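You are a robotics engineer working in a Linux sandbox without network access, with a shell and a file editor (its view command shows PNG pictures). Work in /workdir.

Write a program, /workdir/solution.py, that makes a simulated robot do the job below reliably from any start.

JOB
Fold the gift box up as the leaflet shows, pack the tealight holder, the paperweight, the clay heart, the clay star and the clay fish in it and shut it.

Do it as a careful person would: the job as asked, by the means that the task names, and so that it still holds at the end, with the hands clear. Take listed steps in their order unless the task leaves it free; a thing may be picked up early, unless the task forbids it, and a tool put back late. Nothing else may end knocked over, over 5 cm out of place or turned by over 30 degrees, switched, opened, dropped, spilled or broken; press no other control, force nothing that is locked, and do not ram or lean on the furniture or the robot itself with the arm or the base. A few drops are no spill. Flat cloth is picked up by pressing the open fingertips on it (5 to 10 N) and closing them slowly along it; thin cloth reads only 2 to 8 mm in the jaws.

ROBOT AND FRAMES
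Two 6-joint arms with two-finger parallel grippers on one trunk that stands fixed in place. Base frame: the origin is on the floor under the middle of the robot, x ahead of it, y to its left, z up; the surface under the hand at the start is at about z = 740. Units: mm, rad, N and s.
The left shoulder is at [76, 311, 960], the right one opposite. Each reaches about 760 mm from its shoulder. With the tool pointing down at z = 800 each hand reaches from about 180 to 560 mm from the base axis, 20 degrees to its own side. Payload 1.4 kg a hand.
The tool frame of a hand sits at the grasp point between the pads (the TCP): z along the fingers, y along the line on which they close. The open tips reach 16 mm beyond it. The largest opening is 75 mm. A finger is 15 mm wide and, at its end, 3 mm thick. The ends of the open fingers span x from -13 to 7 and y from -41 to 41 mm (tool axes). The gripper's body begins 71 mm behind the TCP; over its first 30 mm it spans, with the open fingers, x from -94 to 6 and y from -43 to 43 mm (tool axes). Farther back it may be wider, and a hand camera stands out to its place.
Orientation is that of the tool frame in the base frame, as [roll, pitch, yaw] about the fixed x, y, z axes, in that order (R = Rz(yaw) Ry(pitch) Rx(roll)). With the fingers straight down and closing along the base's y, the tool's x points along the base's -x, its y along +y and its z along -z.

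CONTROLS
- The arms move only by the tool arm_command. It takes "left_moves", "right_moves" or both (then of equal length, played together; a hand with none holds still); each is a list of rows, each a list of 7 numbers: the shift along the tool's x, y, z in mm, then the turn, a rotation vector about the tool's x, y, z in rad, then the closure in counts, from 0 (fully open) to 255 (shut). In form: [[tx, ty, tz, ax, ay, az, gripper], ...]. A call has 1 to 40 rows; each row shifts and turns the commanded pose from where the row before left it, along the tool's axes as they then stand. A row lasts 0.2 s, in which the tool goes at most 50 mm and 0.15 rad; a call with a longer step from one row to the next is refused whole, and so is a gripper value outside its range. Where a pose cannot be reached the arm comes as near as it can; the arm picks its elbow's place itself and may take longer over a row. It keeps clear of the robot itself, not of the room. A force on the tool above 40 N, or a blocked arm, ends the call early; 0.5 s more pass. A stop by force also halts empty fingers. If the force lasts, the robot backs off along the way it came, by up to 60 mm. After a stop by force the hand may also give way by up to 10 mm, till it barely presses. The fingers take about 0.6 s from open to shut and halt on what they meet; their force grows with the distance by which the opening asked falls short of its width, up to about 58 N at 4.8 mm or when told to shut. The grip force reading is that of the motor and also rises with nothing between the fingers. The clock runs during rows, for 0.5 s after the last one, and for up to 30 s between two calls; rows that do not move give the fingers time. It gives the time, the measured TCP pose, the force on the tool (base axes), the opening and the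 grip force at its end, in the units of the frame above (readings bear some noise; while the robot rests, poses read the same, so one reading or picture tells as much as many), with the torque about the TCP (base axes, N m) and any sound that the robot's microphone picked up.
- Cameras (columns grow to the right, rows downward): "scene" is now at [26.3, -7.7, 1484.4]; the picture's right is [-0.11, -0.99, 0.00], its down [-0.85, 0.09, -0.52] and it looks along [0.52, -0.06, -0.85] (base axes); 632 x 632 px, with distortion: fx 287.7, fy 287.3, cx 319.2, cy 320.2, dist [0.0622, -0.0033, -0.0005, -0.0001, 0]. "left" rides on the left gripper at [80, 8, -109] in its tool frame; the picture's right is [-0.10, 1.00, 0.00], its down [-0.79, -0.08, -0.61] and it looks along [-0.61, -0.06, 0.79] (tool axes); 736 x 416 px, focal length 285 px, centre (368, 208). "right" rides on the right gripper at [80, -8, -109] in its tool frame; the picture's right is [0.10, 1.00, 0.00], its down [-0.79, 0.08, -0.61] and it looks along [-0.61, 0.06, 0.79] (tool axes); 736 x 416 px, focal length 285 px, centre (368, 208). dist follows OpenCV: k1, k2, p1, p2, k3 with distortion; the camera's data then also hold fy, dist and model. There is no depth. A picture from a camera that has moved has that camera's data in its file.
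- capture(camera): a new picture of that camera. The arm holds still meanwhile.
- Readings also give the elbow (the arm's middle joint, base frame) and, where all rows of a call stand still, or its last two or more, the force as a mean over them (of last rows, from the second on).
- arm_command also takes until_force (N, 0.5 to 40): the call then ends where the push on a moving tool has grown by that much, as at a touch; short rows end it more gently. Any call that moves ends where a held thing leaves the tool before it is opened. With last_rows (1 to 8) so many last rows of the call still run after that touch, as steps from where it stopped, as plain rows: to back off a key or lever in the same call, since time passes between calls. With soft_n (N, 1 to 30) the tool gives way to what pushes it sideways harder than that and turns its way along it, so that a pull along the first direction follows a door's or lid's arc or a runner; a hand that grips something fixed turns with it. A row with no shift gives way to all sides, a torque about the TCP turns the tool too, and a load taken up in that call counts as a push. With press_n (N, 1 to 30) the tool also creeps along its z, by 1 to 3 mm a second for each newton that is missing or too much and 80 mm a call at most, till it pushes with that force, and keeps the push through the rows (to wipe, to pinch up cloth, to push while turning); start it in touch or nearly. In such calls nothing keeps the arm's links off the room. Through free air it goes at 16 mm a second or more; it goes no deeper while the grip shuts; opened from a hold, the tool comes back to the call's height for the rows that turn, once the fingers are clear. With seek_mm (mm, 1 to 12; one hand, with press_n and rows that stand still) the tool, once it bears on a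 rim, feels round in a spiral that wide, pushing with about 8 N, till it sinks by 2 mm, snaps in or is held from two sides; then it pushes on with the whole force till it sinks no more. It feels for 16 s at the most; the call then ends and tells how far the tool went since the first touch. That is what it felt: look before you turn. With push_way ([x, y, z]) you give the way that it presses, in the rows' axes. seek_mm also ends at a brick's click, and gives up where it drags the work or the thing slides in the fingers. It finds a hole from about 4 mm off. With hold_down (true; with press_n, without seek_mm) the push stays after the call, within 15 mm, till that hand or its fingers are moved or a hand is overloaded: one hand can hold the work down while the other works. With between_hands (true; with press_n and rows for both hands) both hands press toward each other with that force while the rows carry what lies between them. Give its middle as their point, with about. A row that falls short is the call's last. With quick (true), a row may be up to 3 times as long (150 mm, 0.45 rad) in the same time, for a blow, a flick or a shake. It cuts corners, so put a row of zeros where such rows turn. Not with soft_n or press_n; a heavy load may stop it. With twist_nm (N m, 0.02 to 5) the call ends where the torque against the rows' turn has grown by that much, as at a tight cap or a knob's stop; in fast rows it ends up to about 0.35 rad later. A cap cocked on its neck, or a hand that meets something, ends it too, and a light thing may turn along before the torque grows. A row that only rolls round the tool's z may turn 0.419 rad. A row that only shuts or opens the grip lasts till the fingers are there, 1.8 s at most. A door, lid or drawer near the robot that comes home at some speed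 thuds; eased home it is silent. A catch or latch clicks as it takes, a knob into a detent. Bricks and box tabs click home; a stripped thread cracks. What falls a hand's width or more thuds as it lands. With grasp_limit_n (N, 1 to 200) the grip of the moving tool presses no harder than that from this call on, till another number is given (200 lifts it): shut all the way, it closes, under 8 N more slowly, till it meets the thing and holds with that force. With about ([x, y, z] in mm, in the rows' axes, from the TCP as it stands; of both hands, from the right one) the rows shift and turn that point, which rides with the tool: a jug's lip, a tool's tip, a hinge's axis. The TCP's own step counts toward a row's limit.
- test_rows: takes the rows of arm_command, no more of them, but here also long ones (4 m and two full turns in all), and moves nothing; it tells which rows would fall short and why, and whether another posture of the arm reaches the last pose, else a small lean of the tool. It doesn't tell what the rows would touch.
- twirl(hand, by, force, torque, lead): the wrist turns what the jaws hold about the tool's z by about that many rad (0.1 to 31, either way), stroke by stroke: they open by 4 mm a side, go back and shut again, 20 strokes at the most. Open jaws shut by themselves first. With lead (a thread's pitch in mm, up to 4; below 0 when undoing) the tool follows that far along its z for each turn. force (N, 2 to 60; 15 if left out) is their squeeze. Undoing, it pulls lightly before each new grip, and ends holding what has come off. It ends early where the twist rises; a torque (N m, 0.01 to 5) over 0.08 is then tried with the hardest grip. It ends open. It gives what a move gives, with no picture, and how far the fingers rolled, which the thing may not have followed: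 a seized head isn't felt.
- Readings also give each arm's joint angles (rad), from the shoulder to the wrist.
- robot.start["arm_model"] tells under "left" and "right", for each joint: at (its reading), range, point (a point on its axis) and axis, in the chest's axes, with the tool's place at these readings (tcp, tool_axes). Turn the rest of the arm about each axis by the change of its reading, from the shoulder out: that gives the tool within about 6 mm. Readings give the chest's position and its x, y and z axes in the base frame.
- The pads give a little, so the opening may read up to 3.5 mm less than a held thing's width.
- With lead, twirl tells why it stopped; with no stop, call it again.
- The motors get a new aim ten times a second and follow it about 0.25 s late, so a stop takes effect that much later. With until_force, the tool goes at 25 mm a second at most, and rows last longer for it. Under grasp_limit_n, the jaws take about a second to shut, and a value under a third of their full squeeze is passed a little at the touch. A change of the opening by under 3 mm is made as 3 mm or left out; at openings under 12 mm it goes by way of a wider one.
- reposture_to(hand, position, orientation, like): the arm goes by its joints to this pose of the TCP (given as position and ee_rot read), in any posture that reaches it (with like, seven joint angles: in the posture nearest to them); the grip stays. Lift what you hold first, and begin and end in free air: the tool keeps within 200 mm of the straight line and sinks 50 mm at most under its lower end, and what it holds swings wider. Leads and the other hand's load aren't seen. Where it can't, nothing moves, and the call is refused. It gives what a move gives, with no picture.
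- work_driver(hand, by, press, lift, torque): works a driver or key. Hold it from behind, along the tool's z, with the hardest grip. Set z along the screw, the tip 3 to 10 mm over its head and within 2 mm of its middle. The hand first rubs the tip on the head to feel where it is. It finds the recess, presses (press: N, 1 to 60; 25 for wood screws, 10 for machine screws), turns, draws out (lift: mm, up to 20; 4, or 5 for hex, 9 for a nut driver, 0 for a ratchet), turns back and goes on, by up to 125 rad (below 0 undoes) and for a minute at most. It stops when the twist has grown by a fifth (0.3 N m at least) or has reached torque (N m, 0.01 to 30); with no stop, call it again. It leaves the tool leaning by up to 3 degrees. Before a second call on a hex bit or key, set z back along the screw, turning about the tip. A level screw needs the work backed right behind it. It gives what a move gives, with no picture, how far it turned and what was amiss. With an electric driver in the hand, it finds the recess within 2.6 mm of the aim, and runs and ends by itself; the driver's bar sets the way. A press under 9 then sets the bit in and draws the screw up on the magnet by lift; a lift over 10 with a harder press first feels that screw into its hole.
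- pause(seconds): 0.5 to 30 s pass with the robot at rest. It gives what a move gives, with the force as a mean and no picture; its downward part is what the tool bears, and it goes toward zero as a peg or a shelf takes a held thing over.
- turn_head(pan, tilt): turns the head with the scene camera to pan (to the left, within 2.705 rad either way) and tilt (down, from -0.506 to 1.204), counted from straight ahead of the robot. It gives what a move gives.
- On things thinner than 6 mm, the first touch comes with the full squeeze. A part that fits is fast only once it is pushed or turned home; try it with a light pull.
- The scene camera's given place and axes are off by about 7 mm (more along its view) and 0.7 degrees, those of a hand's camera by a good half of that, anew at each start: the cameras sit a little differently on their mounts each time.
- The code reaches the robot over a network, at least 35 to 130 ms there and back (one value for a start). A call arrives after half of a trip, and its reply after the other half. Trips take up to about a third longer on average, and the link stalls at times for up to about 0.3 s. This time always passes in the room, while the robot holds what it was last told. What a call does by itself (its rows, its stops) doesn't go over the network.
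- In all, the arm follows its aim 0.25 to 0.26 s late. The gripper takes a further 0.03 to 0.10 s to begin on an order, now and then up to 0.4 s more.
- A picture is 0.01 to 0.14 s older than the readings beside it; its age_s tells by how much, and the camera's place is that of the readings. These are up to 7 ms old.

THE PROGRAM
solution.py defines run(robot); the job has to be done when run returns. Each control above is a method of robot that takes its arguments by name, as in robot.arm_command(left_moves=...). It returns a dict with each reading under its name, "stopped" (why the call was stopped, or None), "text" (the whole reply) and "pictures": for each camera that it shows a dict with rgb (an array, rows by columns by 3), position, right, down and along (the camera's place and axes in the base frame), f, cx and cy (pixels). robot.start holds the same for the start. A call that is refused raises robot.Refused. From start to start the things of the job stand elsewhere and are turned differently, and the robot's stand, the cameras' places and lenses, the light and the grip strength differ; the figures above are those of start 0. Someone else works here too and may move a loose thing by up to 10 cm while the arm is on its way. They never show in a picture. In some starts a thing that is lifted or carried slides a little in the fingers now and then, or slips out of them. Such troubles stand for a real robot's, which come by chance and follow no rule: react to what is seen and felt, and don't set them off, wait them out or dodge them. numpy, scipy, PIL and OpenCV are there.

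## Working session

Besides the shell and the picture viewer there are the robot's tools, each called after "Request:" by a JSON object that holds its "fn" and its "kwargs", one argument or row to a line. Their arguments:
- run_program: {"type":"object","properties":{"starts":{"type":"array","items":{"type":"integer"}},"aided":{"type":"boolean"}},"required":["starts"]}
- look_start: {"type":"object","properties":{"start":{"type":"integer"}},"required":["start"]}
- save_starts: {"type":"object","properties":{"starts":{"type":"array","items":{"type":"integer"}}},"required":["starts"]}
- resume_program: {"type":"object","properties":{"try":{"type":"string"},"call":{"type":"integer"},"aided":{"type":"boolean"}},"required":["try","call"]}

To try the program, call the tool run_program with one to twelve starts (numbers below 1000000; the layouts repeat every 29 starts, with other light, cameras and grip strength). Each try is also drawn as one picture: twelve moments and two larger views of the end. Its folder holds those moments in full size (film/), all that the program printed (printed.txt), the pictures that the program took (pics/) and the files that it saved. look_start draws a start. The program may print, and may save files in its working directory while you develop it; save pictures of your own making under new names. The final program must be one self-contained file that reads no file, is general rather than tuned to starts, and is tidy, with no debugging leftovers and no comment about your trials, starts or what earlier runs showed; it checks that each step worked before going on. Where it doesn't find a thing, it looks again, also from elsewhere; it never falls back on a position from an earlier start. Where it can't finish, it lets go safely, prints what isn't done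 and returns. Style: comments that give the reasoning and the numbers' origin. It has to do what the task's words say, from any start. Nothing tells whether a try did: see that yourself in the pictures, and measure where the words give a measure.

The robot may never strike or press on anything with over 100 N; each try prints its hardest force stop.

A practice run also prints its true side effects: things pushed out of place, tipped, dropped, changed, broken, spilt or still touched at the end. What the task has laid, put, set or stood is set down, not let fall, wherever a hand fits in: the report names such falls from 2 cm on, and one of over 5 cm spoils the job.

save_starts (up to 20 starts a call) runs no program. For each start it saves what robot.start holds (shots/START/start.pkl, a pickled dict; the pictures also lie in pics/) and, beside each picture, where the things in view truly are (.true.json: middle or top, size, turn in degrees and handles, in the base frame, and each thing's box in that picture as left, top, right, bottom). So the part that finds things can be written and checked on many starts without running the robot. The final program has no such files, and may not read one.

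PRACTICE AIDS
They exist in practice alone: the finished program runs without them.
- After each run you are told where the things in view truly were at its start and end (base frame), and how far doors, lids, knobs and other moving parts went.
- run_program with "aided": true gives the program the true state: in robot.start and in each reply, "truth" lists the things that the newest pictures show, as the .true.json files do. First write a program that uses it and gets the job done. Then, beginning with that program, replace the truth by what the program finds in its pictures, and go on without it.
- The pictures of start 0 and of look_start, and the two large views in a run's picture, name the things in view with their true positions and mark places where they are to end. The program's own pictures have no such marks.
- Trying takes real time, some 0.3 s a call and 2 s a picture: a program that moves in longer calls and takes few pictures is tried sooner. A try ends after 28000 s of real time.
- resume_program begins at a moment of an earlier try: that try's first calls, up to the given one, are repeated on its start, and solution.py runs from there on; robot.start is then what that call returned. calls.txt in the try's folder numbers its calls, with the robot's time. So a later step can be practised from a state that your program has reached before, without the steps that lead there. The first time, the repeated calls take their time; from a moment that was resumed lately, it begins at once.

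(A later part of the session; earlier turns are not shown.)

```bash
cd /workdir; cat src/3station.py
```

```text
# ------------------------------------------------- moving about and looking

def tip_of(axes, toward, opening):
    """The lowest corner (tool axes) of the fingertip that lies toward that direction."""
    x = np.interp(axes[2, 0], [-.05, .05], [TIP_FRONT, TIP_BACK])
    return np.array([x, np.sign(axes[:, 1] @ toward) * opening / 2, TIP_Z])


def raised(aim, height):
    return Aim(frame(origin=height * UP) @ aim.pose, aim.opening)


def as_balls(points, radius):
    return np.c_[points, np.full(len(points), radius)]


# One way to do a step: the mm that it has to spare, how well it is liked, the arm, and its lists of Aims.
Plan = namedtuple("Plan", "margin score arm parts")


class Station(Rig):
    """Knows where the table, the box and the items are, and takes the hands among them."""

    def __init__(self, robot):
        super().__init__(robot)
        self.box, self.table, self.scene_camera = np.eye(4), None, None
        self.angles, self.misfit = dict.fromkeys(PANELS, 0.0), 0.0
        self.items, self.casts = {}, {}
        self.parked = set()

    def put(self, axes, place, opening=0.0, toward=(0, 0, 0), force=(0, 0, 0)):
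        """The Aim that has one fingertip at a place, pushing with a force (all in the box frame)."""
        tip, turned = axes @ tip_of(axes, np.array(toward, float), opening), self.box[:3, :3]
        return Aim(self.box @ frame(axes, place - tip), opening, np.r_[turned @ force, turned @ np.cross(tip, force)])

    def card_balls(self, folds={}):
        points = rims(self.angles | folds)
        return as_balls(carry(self.box, points[points[:, 2] > 8]), 2)

    def margin(self, arm, aims):
        """The mm by which Aims keep clear of the arm's limits, of the robot's front and of the leaflet."""
        least, joints = np.inf, None
        for aim in aims:
            joints, miss = arm.solve(aim.pose, joints, aim.push)
            if miss > .5:
                return -10 - miss
            least = min(least, arm.room(joints), arm.room(arm.wound(joints, aim.push)),
                        self.table.off_leaflet(arm.balls(joints, aim.opening)))
        return least

    def rate(self, arm, parts, dislike=0.0):
        """A Plan from lists of Aims. More than 20 mm to spare is no better than 20."""
        margin = self.margin(arm, [aim for part in parts for aim in part[:-1:3] + part[-1:]])
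        return Plan(margin, min(margin, 20) - dislike, arm, parts)

    def swept(self, arm, aims, wound=False):
        """Balls that cover the arm at all the Aims, or where its commands then are."""
        balls, joints = [], None
        for aim in aims:
            joints = arm.solve(aim.pose, joints)[0]
            balls.append(arm.balls(arm.wound(joints, aim.push * wound), aim.opening))
        return np.vstack(balls or np.zeros((1, 0, 4)))

    def route(self, arm, goal, loaded=False):
        """Rows to an Aim by way of the joints, which never meet a limit so. The shoulder lifts the hand
        and its load over the items (20 mm high) and over the card that stands."""
        self.parked.discard(arm)
        first, last, card = arm.aim_joints, arm.solve(goal.pose)[0], self.card_balls()
        path = np.linspace(first, last, int(np.abs(last - first).max() / .08) + 2)
        load = np.array([(x, y, 8) for x in (-22, 22) for y in (-18, 18)] if loaded else np.zeros((0, 3)))

        def lifted(joints, lift):
            return np.clip(joints + [0, -lift, 0, lift, 0, 0], *(arm.limits + [.03, -.03]).T)

        def clear(joints):
            balls = np.vstack([arm.balls(joints, max(goal.opening, arm.opening)), as_balls(carry(arm.true_pose(joints), load), 9)])
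            return (balls[:, 2] - balls[:, 3]).min() > TABLE + 28 and apart(balls, card) > 15

        def in_reach(joints):
            """Draws the hand back from the leaflet, or takes it out from the robot's front, by the elbow."""
            for _ in range(12):
                way = int(self.table is not None and self.table.off_leaflet(arm.balls(joints, OPEN)) < 8) - int(arm.off_front(joints) < 2.5)
                if way == 0:
                    break
                joints = np.clip(joints + way * np.array([0, -.03, .05, -.02, 0, 0]), *(arm.limits + [.03, -.03]).T)
            return joints

        path = [first] + [in_reach(joints) for joints in path[1:-1]] + [last]
        lifts = maximum_filter1d([next((lift for lift in np.arange(0, .7, .025) if clear(lifted(joints, lift))), .7)
                                  for joints in path], 5)
        poses = [arm.true_pose(lifted(joints, lift)) for joints, lift in zip(path, lifts)]
        return self.track(arm, [Aim(poses[0])] + [Aim(pose, goal.opening) for pose in poses[1:] + [goal.pose]], 25 if loaded else 35)

    def travel(self, arm, goal, loaded=False):
        """Takes a hand through free air to an Aim."""
        self.play({arm: self.route(arm, goal, loaded)}, carrying=loaded)
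        note(self, "hover", arm, goal)  # DEV

    def travel_together(self, goals, **options):
        """Takes the hands to their Aims. Where their ways come close, one sets off later."""
        routes = {arm: self.route(arm, goal) for arm, goal in goals.items()}
        if len(routes) == 2:
            first, second = ([self.swept(arm, [aim]) for aim in route] for arm, route in routes.items())
            room, rows = np.array([[apart(a, b) for b in second] for a in first]), np.arange(-60, 60)
            delay = max(range(-len(second), len(first)), key=lambda delay: -abs(delay) / 4 + min(
                25, room[np.clip(rows, 0, len(first) - 1), np.clip(rows - delay, 0, len(second) - 1)].min()))
            routes = {arm: route[:1] * wait + route for (arm, route), wait in zip(routes.items(), (-delay, delay))}
        self.play(routes, **options)

    @staticmethod
    def rest(arm):
        """Up and out to the side, clear of the box and of the scene camera's view."""
        return frame(stance(180 + 30 * arm.side), [290, 500 * arm.side, TABLE + 200])

    def park(self, *arms):
        arms = [arm for arm in arms or self.arms.values() if arm not in self.parked]
        if arms:
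            self.travel_together({arm: Aim(self.rest(arm), arm.opening) for arm in arms}, grasp_limit_n=200)
            self.parked.update(arms)

    def let_go(self, arm):
        """Eases a push off, then lifts the hand from where it has got to."""
        above = max(0, arm.pose[2, 3] - arm.aim[2, 3])
        self.move(arm, [raised(Aim(arm.aim), above + height) for height in (4, 34)], 14)

    def back_out(self, arm):
        """Eases a push off, opens jaws that hold something, and draws the hand back and up."""
        gripping = arm.squeeze > 2 and arm.opening > 0 or 1 < arm.gap > arm.opening + 1
        here = Aim(arm.pose, min(OPEN, arm.gap + 16) if gripping else arm.opening)
        back = Aim(here.pose @ frame(origin=[0, 0, -12]), here.opening)
        self.move(arm, [here] * 4 + [back, raised(back, 45)], 12)
        arm.settle()

    def retreat(self):
        """After a trouble the hands go to rest; the one that holds the box down lets go last.
        Where they are in each other's way, they take turns."""
        arms = sorted(set(self.arms.values()) - self.parked, key=lambda arm: (norm(arm.push[:3]), arm.name))
        self.unsure.update(arms)
        for step in [partial(self.back_out, arm) for arm in arms] \
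                + [partial(self.park, *arms) for arms in ((), [self.right], [self.left], [self.right])]:
            try:
                step()
            except Trouble as trouble:
                print(f"While the hands backed out: {trouble}")

    def regain(self):
        """Rows only tell changes, so an arm that a stop has left unsure is given its resting pose anew."""
        for arm in sorted(self.unsure, key=lambda arm: arm.name):
            joints = arm.solve(self.rest(arm))[0]
            pose = arm.chain(joints)[0]
            try:
                self.take(self.robot.reposture_to(hand=arm.name, position=pose[:3, 3].tolist(), like=np.insert(joints, 2, 0).tolist(),
                                                  orientation=Rotation.from_matrix(pose[:3, :3]).as_euler("xyz").tolist()))
            except self.robot.Refused as refusal:
                print(f"The {arm.name} hand cannot go to rest: {refusal}")
                continue
            arm.command, arm.aim, arm.aim_joints, arm.push = pose, self.rest(arm), joints, np.zeros(6)
            self.parked.add(arm)
            self.unsure.remove(arm)

    def safely(self, action):
        """Whether an action went without trouble. If not, the hands are back at rest."""
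        try:
            action()
            return True
        except Trouble as trouble:
            print(f"Trouble: {trouble}")
            log("TROUBLE", trouble)  # DEV
            self.retreat()
            self.regain()
            return False

    def survey(self):
        """Finds the flat blank. The head then stays as it is, so the scene camera's pose stays known."""
        self.safely(self.park)
        for pan, tilt in ((0, 1.0), (0, .85), (.25, 1.0), (-.25, 1.0)):
            self.take(self.robot.turn_head(pan=pan, tilt=tilt))
            view = View(self.picture("scene"))
            found = find_blank(view)
            if found:
                self.box, self.scene_camera = found
                self.casts["scene"] = np.median(table_tints(view, inv(self.box) @ self.scene_camera), 0)
                view = View(view.picture, self.scene_camera, self.casts["scene"])
                self.table = Table(view, self.box)
                self.spot_items(view)
                return
        raise Trouble("the flat blank is not in sight")

    def view(self, arm=None):
        """A new picture from a hand's camera, or from the scene camera."""
        name, camera = (arm.name, arm.pose @ arm.mount) if arm else ("scene", self.scene_camera)
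        return View(self.picture(name), camera, self.casts[name])

    def on_floor(self, point):
        return np.all(np.abs(carry(inv(self.box), point)[:2]) < [SIDE_X, WALL_Y])

    def find(self, view, name, near=None):
        """An item on the table or on the box's floor; with `near`, within 130 mm of that place."""
        def allowed(middle):
            return self.table.inside(middle) > -15 and self.table.off_leaflet(as_balls([middle], 0)) > -15 \
                and (near is None or norm((middle - near)[:2]) < 130)

        item = find_item(view, name, allowed)
        x, y, _ = carry(inv(self.box), item.middle) if item else (999, 0, 0)
        return find_item(view, name, allowed, TABLE + CARD) if abs(x) < SIDE_X and LID_END < y < WALL_Y else item

    def spot_items(self, view):
        self.items = {name: item for name in ITEMS if (item := self.find(view, name))}

    def look(self, guesses=({},)):
        """Parks the hands and finds the box, the folds that the guesses name, and the items."""
        self.park()
        view = self.view()
        for _ in range(3):
            before, tracker = self.box, Tracker(view, self.box, self.table.backdrop)
            self.box, angles = tracker.fit(self.box, self.angles, guesses)
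            if norm((self.box - before)[:3, 3]) < 30:
                break
        self.angles, self.misfit = angles, tracker.misfit(self.box, angles)
        self.spot_items(view)
        seen(self, list(guesses[0]), self.misfit)  # DEV

    def box_moved(self):
        """Someone may have moved the box while the hands were on their way."""
        misfit = Tracker(self.view(), self.box, self.table.backdrop).misfit(self.box, self.angles)
        if misfit > .02: log("   misfit", round(misfit, 3))  # DEV
        return misfit > .07

    def check_box(self):
        if self.box_moved():
            raise Trouble("the box is no longer where it was")

    def viewpoints(self, arm):
        """Postures over the blank that differ as much as they can, in the order of a short tour."""
        s, postures = arm.side, []
        for facing in np.arange(180 - 120, 180 + 121, 30):
            for lean_x, lean_y in ((0, 0), (-25, 0), (0, 30 * s), (-20, 38 * s), (10, 15 * s), (-10, -15 * s)):
                for target, height in (((-30, 60 * s - 40), 110), ((30, 130 * s - 70), 90), ((20, -30), 140), ((-60, -110 * s - 30), 100)):
                    axes = self.box[:3, :3] @ stance(facing, lean_x, lean_y)
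                    # The target lies a little beyond the fingertips in the picture.
                    sight, camera = axes @ [-.42, 0, .91], axes @ arm.given_mount[:3, 3]
                    spot = carry(self.box, [*target, 0])
                    pose = frame(axes, spot + sight * (height + camera[2]) / sight[2] - camera)
                    if sight[2] < -.6 and self.margin(arm, [Aim(pose, OPEN)]) > 22:
                        postures.append(arm.solve(pose)[0])
        joints = np.array(postures) * [2, 2, 1.5, 1.5, 2, .8]
        chosen = [int(norm(joints - joints.mean(0), axis=1).argmin())]
        while len(chosen) < 10:
            chosen.append(int(norm(joints[:, None] - joints[chosen], axis=2).min(1).argmax()))
        tour = [chosen.pop(0)]
        while chosen:
            tour.append(chosen.pop(int(norm(joints[chosen] - joints[tour[-1]], axis=1).argmin())))
        return [postures[i] for i in tour]

    def calibrate(self, arm):
        """The readings are off by degrees, but the blank's outline tells the hand camera's true pose."""
        sightings, views, tints = [], [], []
        for posture in self.viewpoints(arm):
            if not self.safely(partial(self.travel, arm, Aim(arm.true_pose(posture), OPEN))):
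                continue
            view = View(self.picture(arm.name))
            guess = inv(self.box) @ arm.pose @ arm.mount
            camera, weight, count, scatter = search_outline(view, guess, 9 if len(sightings) < 1 else 4.5)
            log(arm.name, count, round(scatter, 2), (camera[:3, 3] - guess[:3, 3]).round(1))  # DEV
            views.append(view)
            if count >= 70 and scatter < .35:
                sightings.append(Sighting(arm, self.box @ camera, weight))
                tints.extend(table_tints(view, camera))
                fit_arm(arm, sightings)
        misses = fit_arm(arm, sightings, views[0], finger_edges(views, arm.given_mount, OPEN))
        log(misses.round(1), np.degrees(arm.fix[:6]).round(1), arm.fix[6:9].round(1), arm.fix[12:15].round(1))  # DEV
        self.safely(self.park)
        if np.sum(misses < 3) < 5:
            raise Trouble(f"the {arm.name} hand's camera does not make out the blank")
        self.casts[arm.name] = np.median(tints, 0)
```

```bash
cd /workdir; cat src/5fold.py
```

```text
# ------------------------------------------------------------------ the folds

# A crease that has given takes about this moment (N mm) to fold on, and springs back to
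# six tenths of the angle at which it was held. So a wall that is to stand goes to 150 degrees.
MOMENT = 190.0
HOLD = 21.0          # N on the card; with the joints' friction, much more would read as an overload
MIDWAY = 10.0        # the y at which both hands reach their ears
FRONT = np.array([0, 1.0, 0])
LID = -LID_END - TOP_Y


def hold_for(name):
    """Where (best first) and with what force the other hand holds the card while a panel is pushed inward:
    in line with that push, lest the box spin, and a little against it."""
    out = PANELS[name].out
    spots = [(-out[0] * x, y) for y in ((-250, -265, -280) if name == "near wing" else (-195, -170)) for x in (15, 35)] if "wing" in name \
        else [(-out[0] * x, y) for y in (-25, -55) for x in (25, 45, 65)] if "side" in name \
        else [(x, -160 if name == "flap" else -45) for x in (0, -30, 30)]
    return spots, HOLD * (.28 * out - UP)


def landing(aim):
    """Aims that touch down before they press; a hand that arrives with its full push would strike."""
    return [aim._replace(push=aim.push * newtons / norm(aim.push[:3])) for newtons in (0, 0, .7, 1.5, 3)] + [aim]


class Folder(Packer):
    def press_plan(self, arm, spots, force, beside, poses=(), folds={}):
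        """A Plan to press the card down at one of the spots (best first) with the shut fingers, in the stance that
        keeps farthest from the other hand's Aims `beside`; also once the box has slid to `poses` or has those `folds`."""
        things, best = np.vstack([self.obstacles(), self.card_balls(folds)]), Plan(-99, -99, arm, None)
        others, commands = (self.swept(self.other(arm), beside, wound) for wound in (False, True))
        for (rank, spot), facing, (lean_x, lean_y) in product(enumerate(spots), (180, 150, 210, 120, 240), (
                (0, 10), (0, 25), (0, 35), (-18, 20), (18, 20), (-15, 33), (-30, 10))):
            aim = self.put(stance(facing, lean_x, lean_y * arm.side), np.r_[spot, CARD], force=force)
            joints = arm.solve(aim.pose)[0]
            aim = arm.lasting(aim, joints)
            aims = [aim] + [self.slid(aim, pose) for pose in poses]
            wound, balls = arm.wound(joints, aim.push), arm.balls(joints, 0)
            # A wrist that is wound up far makes the fingertip wander, and takes from the push.
            dislike = 25 * np.abs(wound - joints)[3:].sum() + 30 * (1 - norm(aim.push[:3]) / norm(force)) + rank
            # The robot keeps its own arms apart by their commands, which lead the hands.
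            margin = min(30, apart(balls, others), apart(arm.balls(wound, 0), commands) - 4, 3 * apart(balls, things),
                         3 * (balls[:, 2] - balls[:, 3] - TABLE + 10).min(), *(3 * self.table.inside(carry(a.pose, TIP)) - 20 for a in aims))
            if margin - dislike > best.score:
                margin = min(margin, 2 * self.margin(arm, aims))
                best = max(best, Plan(margin, margin - dislike, arm, aim), key=lambda plan: plan.score)
        return best

    def slid(self, aim, pose):
        motion = pose @ inv(self.box)
        return Aim(motion @ aim.pose, aim.opening, (aim.push.reshape(2, 3) @ motion[:3, :3].T).ravel())

    def press(self, arm, aim):
        self.move(arm, landing(aim), 9)

    def slide(self, goal):
        """Slides the blank to a pose. The fingertips grip the card only a little better than the table does,
        so they turn it only when they press far apart: on its very ends, as long as those lie flat."""
        self.clear_table(goal)
        start, holds = self.box, {}
        for arm, end, flat, folded in ((self.right, "flap", -320, -235), (self.left, "top", 168, 30)):
            y = folded if self.bend_of(end) + self.angles[PANELS[end].parent] > 6 else flat
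            margin, _, _, holds[arm] = self.press_plan(arm, [(x, y) for x in (0, -30, 30, 60)], -12 * UP, list(holds.values()), [goal])
            if margin < 2:
                raise Trouble(f"the {arm.name} hand has no room to slide the box")
        self.travel_together({arm: raised(aim, 10) for arm, aim in holds.items()})
        self.check_box()
        self.play({arm: self.track(arm, landing(aim), 9) for arm, aim in holds.items()})
        ways = {arm: self.slid(aim, goal).pose[:3, 3] - aim.pose[:3, 3] for arm, aim in holds.items()}
        # The table's friction takes about 5 N of each hand.
        pulls = {arm: way * min(1 / 3, 5 / (norm(way) + 1e-9)) for arm, way in ways.items()}
        shares = np.linspace(0, 1, int(max(map(norm, ways.values())) / 7) + 3)
        tracks = {arm: [pushing(self.slid(aim, between(start, goal, share)), pulls[arm]) for share in shares] for arm, aim in holds.items()}
        self.play({arm: track + [arm.lasting(track[-1])] for arm, track in tracks.items()})
        holds, self.box = {arm: self.slid(aim, goal) for arm, aim in holds.items()}, goal
        for _ in range(3):
            for arm in holds if _ == 2 else (): note(self, "slid", arm, holds[arm], pulls[arm])  # DEV
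            pulls = {arm: arm.make_up(pulls[arm], aim, 8, np.diag([1, 1, 0])) for arm, aim in holds.items()}
            self.play({arm: self.track(arm, pushing(aim, pulls[arm]), 5) for arm, aim in holds.items()})
        self.play({arm: self.track(arm, Aim(arm.pose, 0, aim.push), 9) for arm, aim in holds.items()})
        for arm in holds:
            self.let_go(arm)

    def choose(self, planner, spots=(), force=-HOLD * UP, folds={}):
        """The planner's best Plan, and the Plan by which the other hand presses on one of the spots meanwhile."""
        plans = [max(planner(), key=lambda plan: plan.score - 100 * (plan.margin < 3))]
        if spots and plans[0].margin >= 3:
            _, _, arm, parts = plans[0]
            plans.append(self.press_plan(self.other(arm), spots, force, sum(parts, []), folds=folds))
        return min(plan.margin for plan in plans), plans

    def place_for(self, places, *task):
        """The first of the places (x, y) at which a task has 11 mm to spare, or else the best; and its margin."""
        here, options = self.box, [(-99, 0, self.box)]
        for x, y in places:
            self.box = on_table(x, y, 0)
            if self.table.inside([x, y]) > 45 and self.table.off_leaflet(as_balls(carry(self.box, rims(self.angles)), 0)) > 3:
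                options.append((self.choose(*task)[0], -len(options), self.box))
                if options[-1][0] >= 11:
                    break
        self.box = here
        return max(options)[::-2]

    def centre(self):
        """Slides the blank square and midway between the arms. It lies as near as its near side allows,
        because its far side is at the end of their reach."""
        goal = self.place_for([(x, MIDWAY) for x in range(367, 500, 5)], lambda: self.pinch_plans("near side"))[0]
        for _ in range(3):
            if np.abs(carry(inv(goal) @ self.box, OUTLINE) - OUTLINE).max() < 10:
                return
            self.attempt(lambda: self.slide(goal))

    def begin(self, *task):
        """Brings the working hand to the start of a task, and has the other hand hold the card down.
        Where the hands have little room, the box is first slid to a better place."""
        for slides in range(4):
            self.clear_table()
            margin, (plan, *holds) = self.choose(*task)
            log("  plan", plan.arm.name, round(plan.margin, 1), round(plan.score, 1), plan.parts[0][0].pose[:3, 2], *[(round(h.margin), h.parts and carry(inv(self.box) @ h.parts.pose, TIP)) for h in holds])  # DEV
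            if margin >= (7 if slides < 2 else 3) or slides == 3:
                break
            goal, better = self.place_for([(self.box[0, 3] + way * dx, MIDWAY + dy) for dy in (0, -35, 35)
                                           for dx in (0, 12, 24, 36, 50, 65, 80) for way in (-1, 1)][1:], *task)
            if better < max(3, margin + 3):
                break
            self.attempt(lambda: self.slide(goal))
        if margin < 3:
            raise Trouble("the hands have no room for the next fold")
        self.travel_together({plan.arm: plan.parts[0][0], **{hold.arm: raised(hold.parts, 10) for hold in holds}})
        self.check_box()
        for hold in holds:
            self.press(hold.arm, hold.parts)
            note(self, "hold", hold.arm, hold.parts, hold.arm.force)  # DEV
        return plan.arm, self.other(plan.arm), plan.parts

    # A flat panel offers nothing to get under. One fingertip slides along the table up to its edge, the other
    # comes down inside its crease, and the hand nips and tips over that one. This leaves the edge some mm up.

    def pinch_plans(self, name, bias=0):
        """The hand first tips toward the nipping finger, by more than the 3 degrees that the card's thickness makes.
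        `bias` adds to the tilts, for a hand that is truly a little askew."""
        hinge, out = PANELS[name].hinge * [1, 1, 0], PANELS[name].out
        spindle, inset, dip = np.cross(out, UP), 11, -7
        # The wall top and the inner wall are pinched together; they share the bend, so they tip farther.
        length, top = (INNER_EDGE - TOP_Y, 30) if name == "top" else (length_of(name), 20)
        # The jaws close only so far that a standing finger that slides stays at the crease.
        nip, shut = length + inset, length - 1
        if "side" in name:
            arm, stances = self.left, [(along, stance(90, 0, lean), (abs(lean - 10) + along / 4) / 4) for lean, along in (
                (10, 20), (0, 45), (10, 45), (20, 65), (30, 65), (-15, 45), (-25, 45))]
        elif name == "near wing":
            arm, stances = self.left, [(along, stance(90, 0, lean), (lean - 20 + along / 3) / 4) for lean in (20, 26, 32) for along in (0, 25)]
        elif name == "far wing":
            arm, stances = self.right, [(0, stance(270, 0, lean), abs(lean + 10) / 4) for lean in (-10, 0, -20, 15)]
        else:
            arm = self.left if name == "top" else self.right
            stances = [(-20 * (name == "top"), stance(180, lean), abs(lean) / 4) for lean in (0, -12, 12)]
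        for along, axes, dislike in stances:
            anchor = hinge + along * np.abs(spindle) - inset * out + CARD * UP

            def aim(tilt, press, push, opening=nip, off=0):
                """The arm pushes inward, as the standing finger alone would not hold against the nip."""
                tipped = turn(np.radians(tilt + bias) * spindle) @ axes
                if tilt < -3:
                    return self.put(tipped, anchor + (nip + off) * out - CARD * UP, nip, out, -press * UP - push * out)
                return self.put(tipped, anchor, nip, -out, -press * UP - push * out)._replace(opening=opening)

            meet = [aim(dip, press, push, off=9) for press, push in ((0, 0), (2, 0))] \
                + [aim(dip, press, push) for press, push in ((2, 3), (2, 8), (9, 3))]
            stand = [aim(*row) for row in ((dip, 8, 5.5), (dip, 7, 8), (-2.9, 7, 9), (-2, 10, 9.5), (-1.5, 13, 10), (-1, 16, 10))]
            tip = [aim(tilt, 16, 10, shut) for tilt in [-1, -.5, 0, 1, *np.linspace(2.5, top, 11)] + [top] * 13]
            leave = [aim(top, 15, 6, OPEN), aim(top, 13, 2, OPEN), aim(top, 10, 0, OPEN), aim(.7 * top, 6, 0, OPEN), aim(top / 2, 3, 0, OPEN)]
            plan = self.rate(arm, [[raised(meet[0], 14)] + meet, stand + tip, leave], dislike)
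            # The standing finger needs the table under it.
            yield plan._replace(margin=min(plan.margin, self.table.inside(carry(self.box, anchor)) - 5))

    def pinch(self, name, bias):
        arm, holder, (meet, nip, leave) = self.begin(lambda: self.pinch_plans(name, bias), *hold_for(name))
        self.move(arm, meet[1:], 5)
        note(self, "met", arm, meet[-1], tilt=True)  # DEV
        # The crease sets while it is held. A call may end on this push only where the arm is stiff enough.
        if np.allclose(arm.lasting(nip[-1]).push, nip[-1].push):
            self.play({arm: nip[:-9]}, grasp_limit_n=9)
            self.wait(6 if name == "top" else 3)
            note(self, "waited", arm, nip[-1], tilt=True)  # DEV
            nip = []
        self.play({arm: nip + leave}, grasp_limit_n=9)
        self.let_go(arm)
        self.let_go(holder)

    def arc_plans(self, name, angle):
        """A finger's flat inner face gets under the raised edge and folds the panel over.
        The finger must not overhang the panel, or it would press the edge down."""
        panel, length = PANELS[name], length_of(name)
        out, rest = panel.out, max(self.angles[name], 8)
        # A side takes more at the end, where its ears meet the walls.
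        forces = [6, 5, 4.3, 4.3, 6, 7] if "side" in name else [5.5, 4.5, 3.8, 3.9, 4, 4]
        if "side" in name:
            arm, hinge = self.left, panel.hinge + [0, 20, 0]
            stances = [(stance(90, outward * out[0], lean), abs(outward - 4) / 3 + abs(lean - 22) / 3)
                       for outward in (4, 0, 10) for lean in (22, 12, 30)]
        elif "wing" in name:
            arm, hinge = self.left if name == "near wing" else self.right, panel.hinge + [0, 15, 0]
            stances = [(stance(180 - 90 * arm.side, outward * out[0], lean * arm.side), (15 - outward) / 4 + abs(lean - 26) / 3)
                       for outward in (15, 9, 4) for lean in (29, 22, 12)]
        else:
            arm, hinge = self.right, panel.hinge
            stances = [(stance(180, lean_x, -5), abs(lean_x) / 3) for lean_x in (0, -15, 12)]
        for axes, dislike in stances:
            def aim(x, z, opening, push=(0, 0, 0)):
                return self.put(axes, hinge + x * out + z * UP, opening, out, push)

            lift, fold, radius = [aim(length + 7, 25, OPEN), aim(length + 7, 0, OPEN)], [], length - 13
            bite = min(length * np.sin(np.radians(rest)), 11)
            lift.append(aim(length * np.cos(np.radians(rest)), 0, OPEN, -3 * out))
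            for a in np.radians(np.arange(rest, 42, 5)):
                lift.append(aim(length * np.cos(a), length * np.sin(a) - bite, OPEN, -7 * out))
            for a in np.arange(angle, max(44, rest), -3)[::-1]:
                c, s = np.cos(np.radians(a)), np.sin(np.radians(a))
                force = np.interp(a, [50, 75, 90, 130, 140, 150], forces) * np.clip((a - rest) / 35, .2, 1)
                opening = np.interp(a, [40, 80], [OPEN, 34])
                if a < 90:
                    fold.append(aim(length * c + s, length * s - 14, opening, force * (.5 * c * UP - out)))
                else:
                    fold.append(aim(radius * c + s, radius * s - c, opening, force * (c * UP - s * out)))
            end = length * np.cos(np.radians(.55 * angle)) + 10
            yield self.rate(arm, [lift, fold, [aim(min(-12, end - 26), length - 8, 34), aim(end, length - 5, 34), aim(end, length + 25, 34)]], dislike)

    def follow(self, arm, holder, aims, out):
        """Pushes a panel through close-set Aims. The aim keeps a little ahead of where the fingertip has got to,
        and the push grows or eases by how it keeps up. An aim far ahead would draw it down toward the crease."""
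        def tip(pose, opening):
            return carry(pose, tip_of(pose[:3, :3], out, opening))

        across, held = np.outer(out, out) + np.outer(UP, UP), carry(holder.pose, TIP)
        tips, at, gain, aside, stuck = np.array([tip(aim.pose, aim.opening) for aim in aims]), 0, 1.0, np.zeros(3), 0
        while at < len(aims) - 2 and stuck < 6:
            ahead = min(at + 4, len(aims) - 1)
            # The holding finger tells how far the box has slid.
            slid = (carry(holder.pose, TIP) - held) @ out * out
            aim = Aim(frame(origin=slid) @ aims[ahead].pose, aims[ahead].opening, gain * aims[at + 1].push)
            self.move(arm, pushing(aim, aside), 8)
            misses = (tips + slid - tip(arm.pose, arm.gap)) @ across
            now = norm(misses, axis=1).argmin()
            log(f"    follow {len(aims) - 1 - now} gain {gain:.2f} miss {misses[now] @ self.box[:3, :3]} slid {slid @ out:.1f}", changes(self))  # DEV
            gain = np.clip(gain + .05 * (ahead - now - 1), .6, 1.5)
            aside = np.clip(aside + .12 * misses[now], -2.5, 2.5)
            at, stuck = max(at, now), 0 if now > at else stuck + 1

    def arc(self, name, angle, dwell):
        arm, holder, (lift, fold, leave) = self.begin(lambda: self.arc_plans(name, angle), *hold_for(name))
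        self.move(arm, lift[1:], 10)
        self.follow(arm, holder, fold, self.box[:3, :3] @ PANELS[name].out)
        self.wait(dwell)
        note(self, "dwelt", arm, fold[-1])  # DEV
        self.move(arm, leave, 14)
        self.let_go(holder)

    def bend_of(self, name):
        return self.angles[name] + self.angles["inner"] * (name == "top")

    def lift_edge(self, name):
        """Pinches a panel until its edge is up. A flat one reads up to 3 degrees, and a finger needs 6."""
        guesses = [dict.fromkeys(("top", "inner") if name == "top" else (name,), angle) for angle in (0, 4, 8, 16, 26, 40)]
        if self.bend_of(name) > 17:
            return
        for bias in (0, -1.5, 1.5, -3, 0, -1.5, 1.5):
            self.attempt(lambda: self.pinch(name, bias), guesses)
            if self.bend_of(name) > (8 if name == "top" else 6):
                return
        raise Trouble(f"the edge of the {name} does not come up")

    def achieve(self, goal, done, action, guesses, edge=None):
        """Repeats an action until the picture shows its goal."""
        for attempt in range(5):
            if edge:
                self.lift_edge(edge)
            self.attempt(lambda: action(attempt), guesses)
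            if done(attempt):
                return
        raise Trouble(f"could not {goal}")

    def fold_up(self, name, angle, enough):
        """Folds a side, a wing or the flap. A crease sets further the longer it is held."""
        self.achieve(f"fold the {name} up", lambda attempt: self.angles[name] > enough - 2 * attempt,
                     lambda attempt: self.arc(name, angle, (14 if "side" in name else 5) + 4 * attempt),
                     [{name: a} for a in range(0, 111, 5)], name)

    def ear_plans(self, arm, ear, angle):
        """The jaws take an ear flat and the hand rolls about its crease."""
        panel, rest, start = PANELS[ear], self.angles[PANELS[ear].parent], self.angles[ear]
        upright = panel_pose(ear, {ear: 0, panel.parent: 90})[:3, :3]
        for facing, lean in ((0, 22), (0, 10), (180, 0), (180, -15)):
            grip = stance(90 * panel.out[1] + facing, 0, lean * panel.out[1])

            def aim(a, opening, side=85, twist=None):
                axes = panel_pose(ear, {ear: a if twist is None else twist, panel.parent: 85})[:3, :3] @ upright.T @ grip
                tip = carry(panel_pose(ear, {ear: a, panel.parent: side}), panel.hinge + 38 * panel.out + 2 * PANELS[panel.parent].out)
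                return Aim(self.box @ frame(axes, tip - axes @ TIP), opening)

            # Coming in already turned ahead saves the wrist some of its roll.
            for ahead in (0, 15, 30):
                astride = aim(start, 50, rest, start + ahead)
                take = [raised(astride, 45), astride, aim(start, 25, (rest + 85) / 2, start + ahead), aim(start + ahead, 0)]
                roll = [aim(a, 0) for a in np.linspace(start + ahead, angle, 13)]
                leave = [aim(a, 0) for a in np.linspace(angle, 90, 4)] + [aim(88, 30), aim(88, 30, rest), raised(aim(88, 30, rest), 45)]
                yield self.rate(arm, [take, roll, leave], .15 * ahead)

    def fold_ear(self, ear):
        """An ear that stays out would stand edge-on against its wall as that rises."""
        front = "front" in ear

        def action(attempt):
            arm, holder, (take, roll, leave) = self.begin(
                lambda: self.ear_plans(self.left if front else self.right, ear, 148 + 4 * attempt if front else 162),
                [(0, -200), (0, -160)] if front else [(0, 112), (0, 70)])
            self.move(arm, take[1:] + take[-1:] * 4, 12, grasp_limit_n=30)
            self.move(arm, roll, 10)
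            self.wait(5 + 3 * attempt)
            note(self, "dwelt", arm, roll[-1])  # DEV
            self.move(arm, leave, 12)
            self.let_go(holder)

        side = PANELS[ear].parent
        self.achieve(f"fold the {ear} in", lambda attempt: self.angles[ear] > (68 if front else 76) - 2 * attempt, action,
                     [{ear: a, side: self.angles[side]} for a in range(-15, 111, 5)])

    # The double front wall: its top crease is folded over while the wall still lies flat, the wall is
    # hoisted by the inner wall that then stands, and one hand rolls both in until the tabs click.

    @staticmethod
    def inner_wall(angle, reach):
        return underside("inner", reach, -5, top=angle - min(angle / 2, 8), inner=min(angle / 2, 8))

    def prise_plans(self):
        """Of two creases so close together, one takes all the bend. A push along the card favours the inner one,
        so a slanting finger gets under the edge and lifts it squarely."""
        length, finger = length_of("inner"), about("x", -45)[:, 2]
        for lean_x in (0, -12, 12):
            def aim(place, push=(0, 0, 0)):
                return self.put(stance(180, 0, 45) @ about("y", lean_x), place, 28, FRONT, push)

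            foot, lift = np.array([-5, INNER_EDGE, 2]), []
            # A slanting finger that is pressed on the table jams, so it is pressed only under a low edge.
            down = np.interp(self.bend_of("top"), [9, 14], [-2.5, -.5]) * UP
            under = [aim(foot + 10 * FRONT + 25 * UP), aim(foot + 8 * FRONT), aim(foot + 8 * FRONT, down),
                     aim(foot - 10 * FRONT, down - 2 * FRONT), aim(foot - 12 * FRONT, -2 * FRONT)]
            for angle in (22, 30, 38, 46, 56, 66, 76):
                # The edge rides on the finger's face until the card is as steep as that.
                point, onward, inward = self.inner_wall(angle, length)
                lift.append(aim(point - 16 * (finger if angle < 45 else onward), MOMENT / 45 * min(1, (angle - 10) / 20) * inward))
            leave = [aim(self.inner_wall(angle, length - 16)[0]) for angle in (76, 55, 35)]
            yield self.rate(self.left, [under, lift, leave + [Aim(leave[-1].pose @ frame(origin=[0, 0, -35]), 28)]], abs(lean_x) / 3)

    def prise_top(self):
        arm, holder, (under, lift, leave) = self.begin(self.prise_plans, [(x, 108) for x in (-15, -5, -25)])
        self.move(arm, under[1:], 3)
        note(self, "under", arm, under[-1])  # DEV
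        self.steer(arm, lift, 3, self.box[:3, 0])
        self.wait(3)
        self.move(arm, leave, 14)
        self.let_go(holder)

    def crease_plans(self):
        length, rest = length_of("inner"), self.bend_of("top")
        for lean_x in (0, -15, 12):
            def aim(place, push=(0, 0, 0)):
                return self.put(stance(180, lean_x, 28), place + TIP_THICK * FRONT, force=push)

            fold, finger = [], about("x", -19)[:, 2]      # the finger's face is 9 degrees steeper than the hand
            for angle in np.linspace(min(rest, 50), 155, 9):
                point, onward, inward = self.inner_wall(angle, length)
                # While the card overhangs, a level push leaves the front wall lying.
                way = inward if angle > 90 else unit(inward - FRONT)
                fold.append(aim(point - 15 * (finger if angle < 71 else onward), MOMENT / (length - 15 * (angle > 71)) * np.clip((angle - rest) / 35, 0, 1) * way))
            behind = Aim(frame(origin=12 * self.box[:3, 1]) @ fold[0].pose, 0)
            leave = [aim(self.inner_wall(a, length - 15)[0]) for a in np.linspace(155, 70, 4)] + [aim(self.inner_wall(70, length + 25)[0] + 5 * FRONT)]
            yield self.rate(self.left, [[raised(behind, 30), behind], fold, leave], abs(lean_x) / 3)

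    def crease_top(self):
        arm, holder, (behind, fold, leave) = self.begin(self.crease_plans, *hold_for("top"))
        self.move(arm, behind[1], 12)
        self.steer(arm, fold, 3.5, self.box[:3, 0])
        self.wait(4)
        note(self, "dwelt", arm, fold[-1])  # DEV
        self.move(arm, leave, 14)
        self.let_go(holder)

    def hoist_plans(self):
        for lean_x in (0, -15, 12):
            def aim(front, slope, opening, push=0):
                pose = panel_pose("inner", {"front": front, "top": slope - front - 10, "inner": 10})
                axes = about("x", slope - 90) @ stance(180, lean_x)
                tip = carry(pose, [-6, INNER_EDGE - 24, CARD / 2])
                inward = self.box[:3, :3] @ underside("front", 0, front=front)[2]
                return Aim(self.box @ frame(axes, tip - axes @ TIP), opening, np.r_[push * inward, 0, 0, 0])

            take = [raised(aim(0, 90, 60), 40), aim(0, 90, 60), aim(0, 90, 30)] + [aim(0, 90, 0)] * 4
            hoist = [aim(a, 90 + .6 * a, 0, 3.5) for a in np.linspace(8, 46, 5)]
            drop = [aim(25, 115, 0), aim(25, 115, 40), aim(25, 115, 40), raised(aim(25, 115, 40), 40)]
            yield self.rate(self.left, [take, hoist, drop], abs(lean_x) / 3)

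    def hoist_front(self):
        arm, holder, (take, hoist, drop) = self.begin(self.hoist_plans, *hold_for("top"))
        self.move(arm, take[1:], 12, grasp_limit_n=30)
        self.move(arm, hoist, 8)
        self.wait(5)
        note(self, "dwelt", arm, hoist[-1])  # DEV
        self.move(arm, drop, 12)
        self.let_go(holder)

    def roll_plans(self):
        def aim(y, z, lean, opening, push=(0, 0, 0), press=0):
            """The outer fingertip at (y, z) pushes the wall; the inner one presses the inner wall down."""
            axes = stance(180, 0, lean)
            aim = self.put(axes, np.array([-6, y, z]), opening, FRONT, push)
            return aim._replace(push=aim.push + self.put(axes, 0, opening, -FRONT, -press * UP).push)

        rise = []
        for angle in (30, 45, 62, 76, 88):
            # The wall's edge first rides on the finger's face; from 62 degrees on the fingertip pushes.
            reach = 51 if angle < 62 else 35
            point, _, inward = underside("front", reach, front=angle)
            point = point - (angle < 62) * 16 * about("x", -28)[:, 2]
            rise.append(aim(point[1], point[2], 28, OPEN, np.interp(angle, [30, 55], [60, 170]) / reach * inward))
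        # The jaws close over the inner wall's end, come upright and go down; low down they snap the tabs home.
        roll = [aim(88, z, lean, opening, -push * FRONT, press) for z, lean, opening, push, press in (
            (36, 40, OPEN, 4, 0), (36, 40, 48, 4, 0), (36, 30, 48, 3.5, 1), (36, 21, 48, 2, 4), (36, 11, 44, 1, 5.5),
            (32, 2, 42, 1.5, 5), (25, 0, 38, 1, 7), (16, 0, 33, 1, 7), (6, 0, 33, 1, 6), (6, 0, 33, 2, 2))]
        snap = [aim(88, 7, 0, max(gap, 10), -2 * FRONT)._replace(opening=gap) for gap in (28, 24, 20, 16, 12, 8, 0, 0) for _ in range(3)]
        leave = [raised(Aim(snap[-1].pose, opening), height) for opening, height in ((35, 30), (60, 80))]
        if self.angles["front"] > 76:
            yield self.rate(self.left, [[raised(roll[4], 45), roll[4]], [], roll[5:], snap, leave])
        else:
            yield self.rate(self.left, [[aim(165, 70, 28, OPEN), aim(148, 7, 28, OPEN)], rise, roll, snap, leave])

    def roll_front(self):
        arm, holder, (under, rise, roll, snap, leave) = self.begin(self.roll_plans, *hold_for("top"))
        self.move(arm, under[1:], 14)
        self.steer(arm, rise, 2.5, self.box[:3, 0])
        self.steer(arm, roll, 4, self.box[:3, 0], 5)
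        self.clicked = False
        for press in (2, 4, 6):
            self.move(arm, snap, 5, grasp_limit_n=200)
            note(self, "snap", arm, snap[-1])  # DEV
            # A hard grip holds the tabs up over their slots. In a light one they sink in, helped by the pads.
            self.move(arm, [pushing(snap[-1], -press * UP)] * 6, 5, grasp_limit_n=6)
            self.wait(2)
            note(self, "sunk", arm, snap[-1])  # DEV
            self.move(arm, [Aim(snap[-1].pose, 30)] * 8, 12, grasp_limit_n=200)
            note(self, "opened", arm, snap[-1])  # DEV
            if self.clicked:
                break
        self.move(arm, leave, 12)
        self.let_go(holder)

    def fold_front(self):
        def latched():
            """Tabs that stand beside their slots look the same; only their click tells."""
            return self.clicked and self.angles["front"] > 76 and self.bend_of("top") > 135

        loose = [{"front": front, "top": top, "inner": inner} for front in (0, 12, 24, 36, 50, 62) for top in (0, 20, 35, 50, 65, 80, 95)
                 for inner in (10, 45)[:1 + (top > 60)]] + [{"front": 89.5, "top": 88, "inner": 91}]
        for _ in range(10):
            bent = self.bend_of("top")
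            if bent < 28:
                self.lift_edge("top")
            self.attempt(self.prise_top if bent < 28 else self.crease_top if bent < 70
                         else self.hoist_front if self.angles["front"] < 13 else self.roll_front, loose)
            if latched():
                # The tabs square the box up.
                self.angles.update({name: 89.6 for name in PANELS if "side" in name or "front" in name}, top=88, inner=91)
                return
        raise Trouble("the front wall's tabs do not click home")
```

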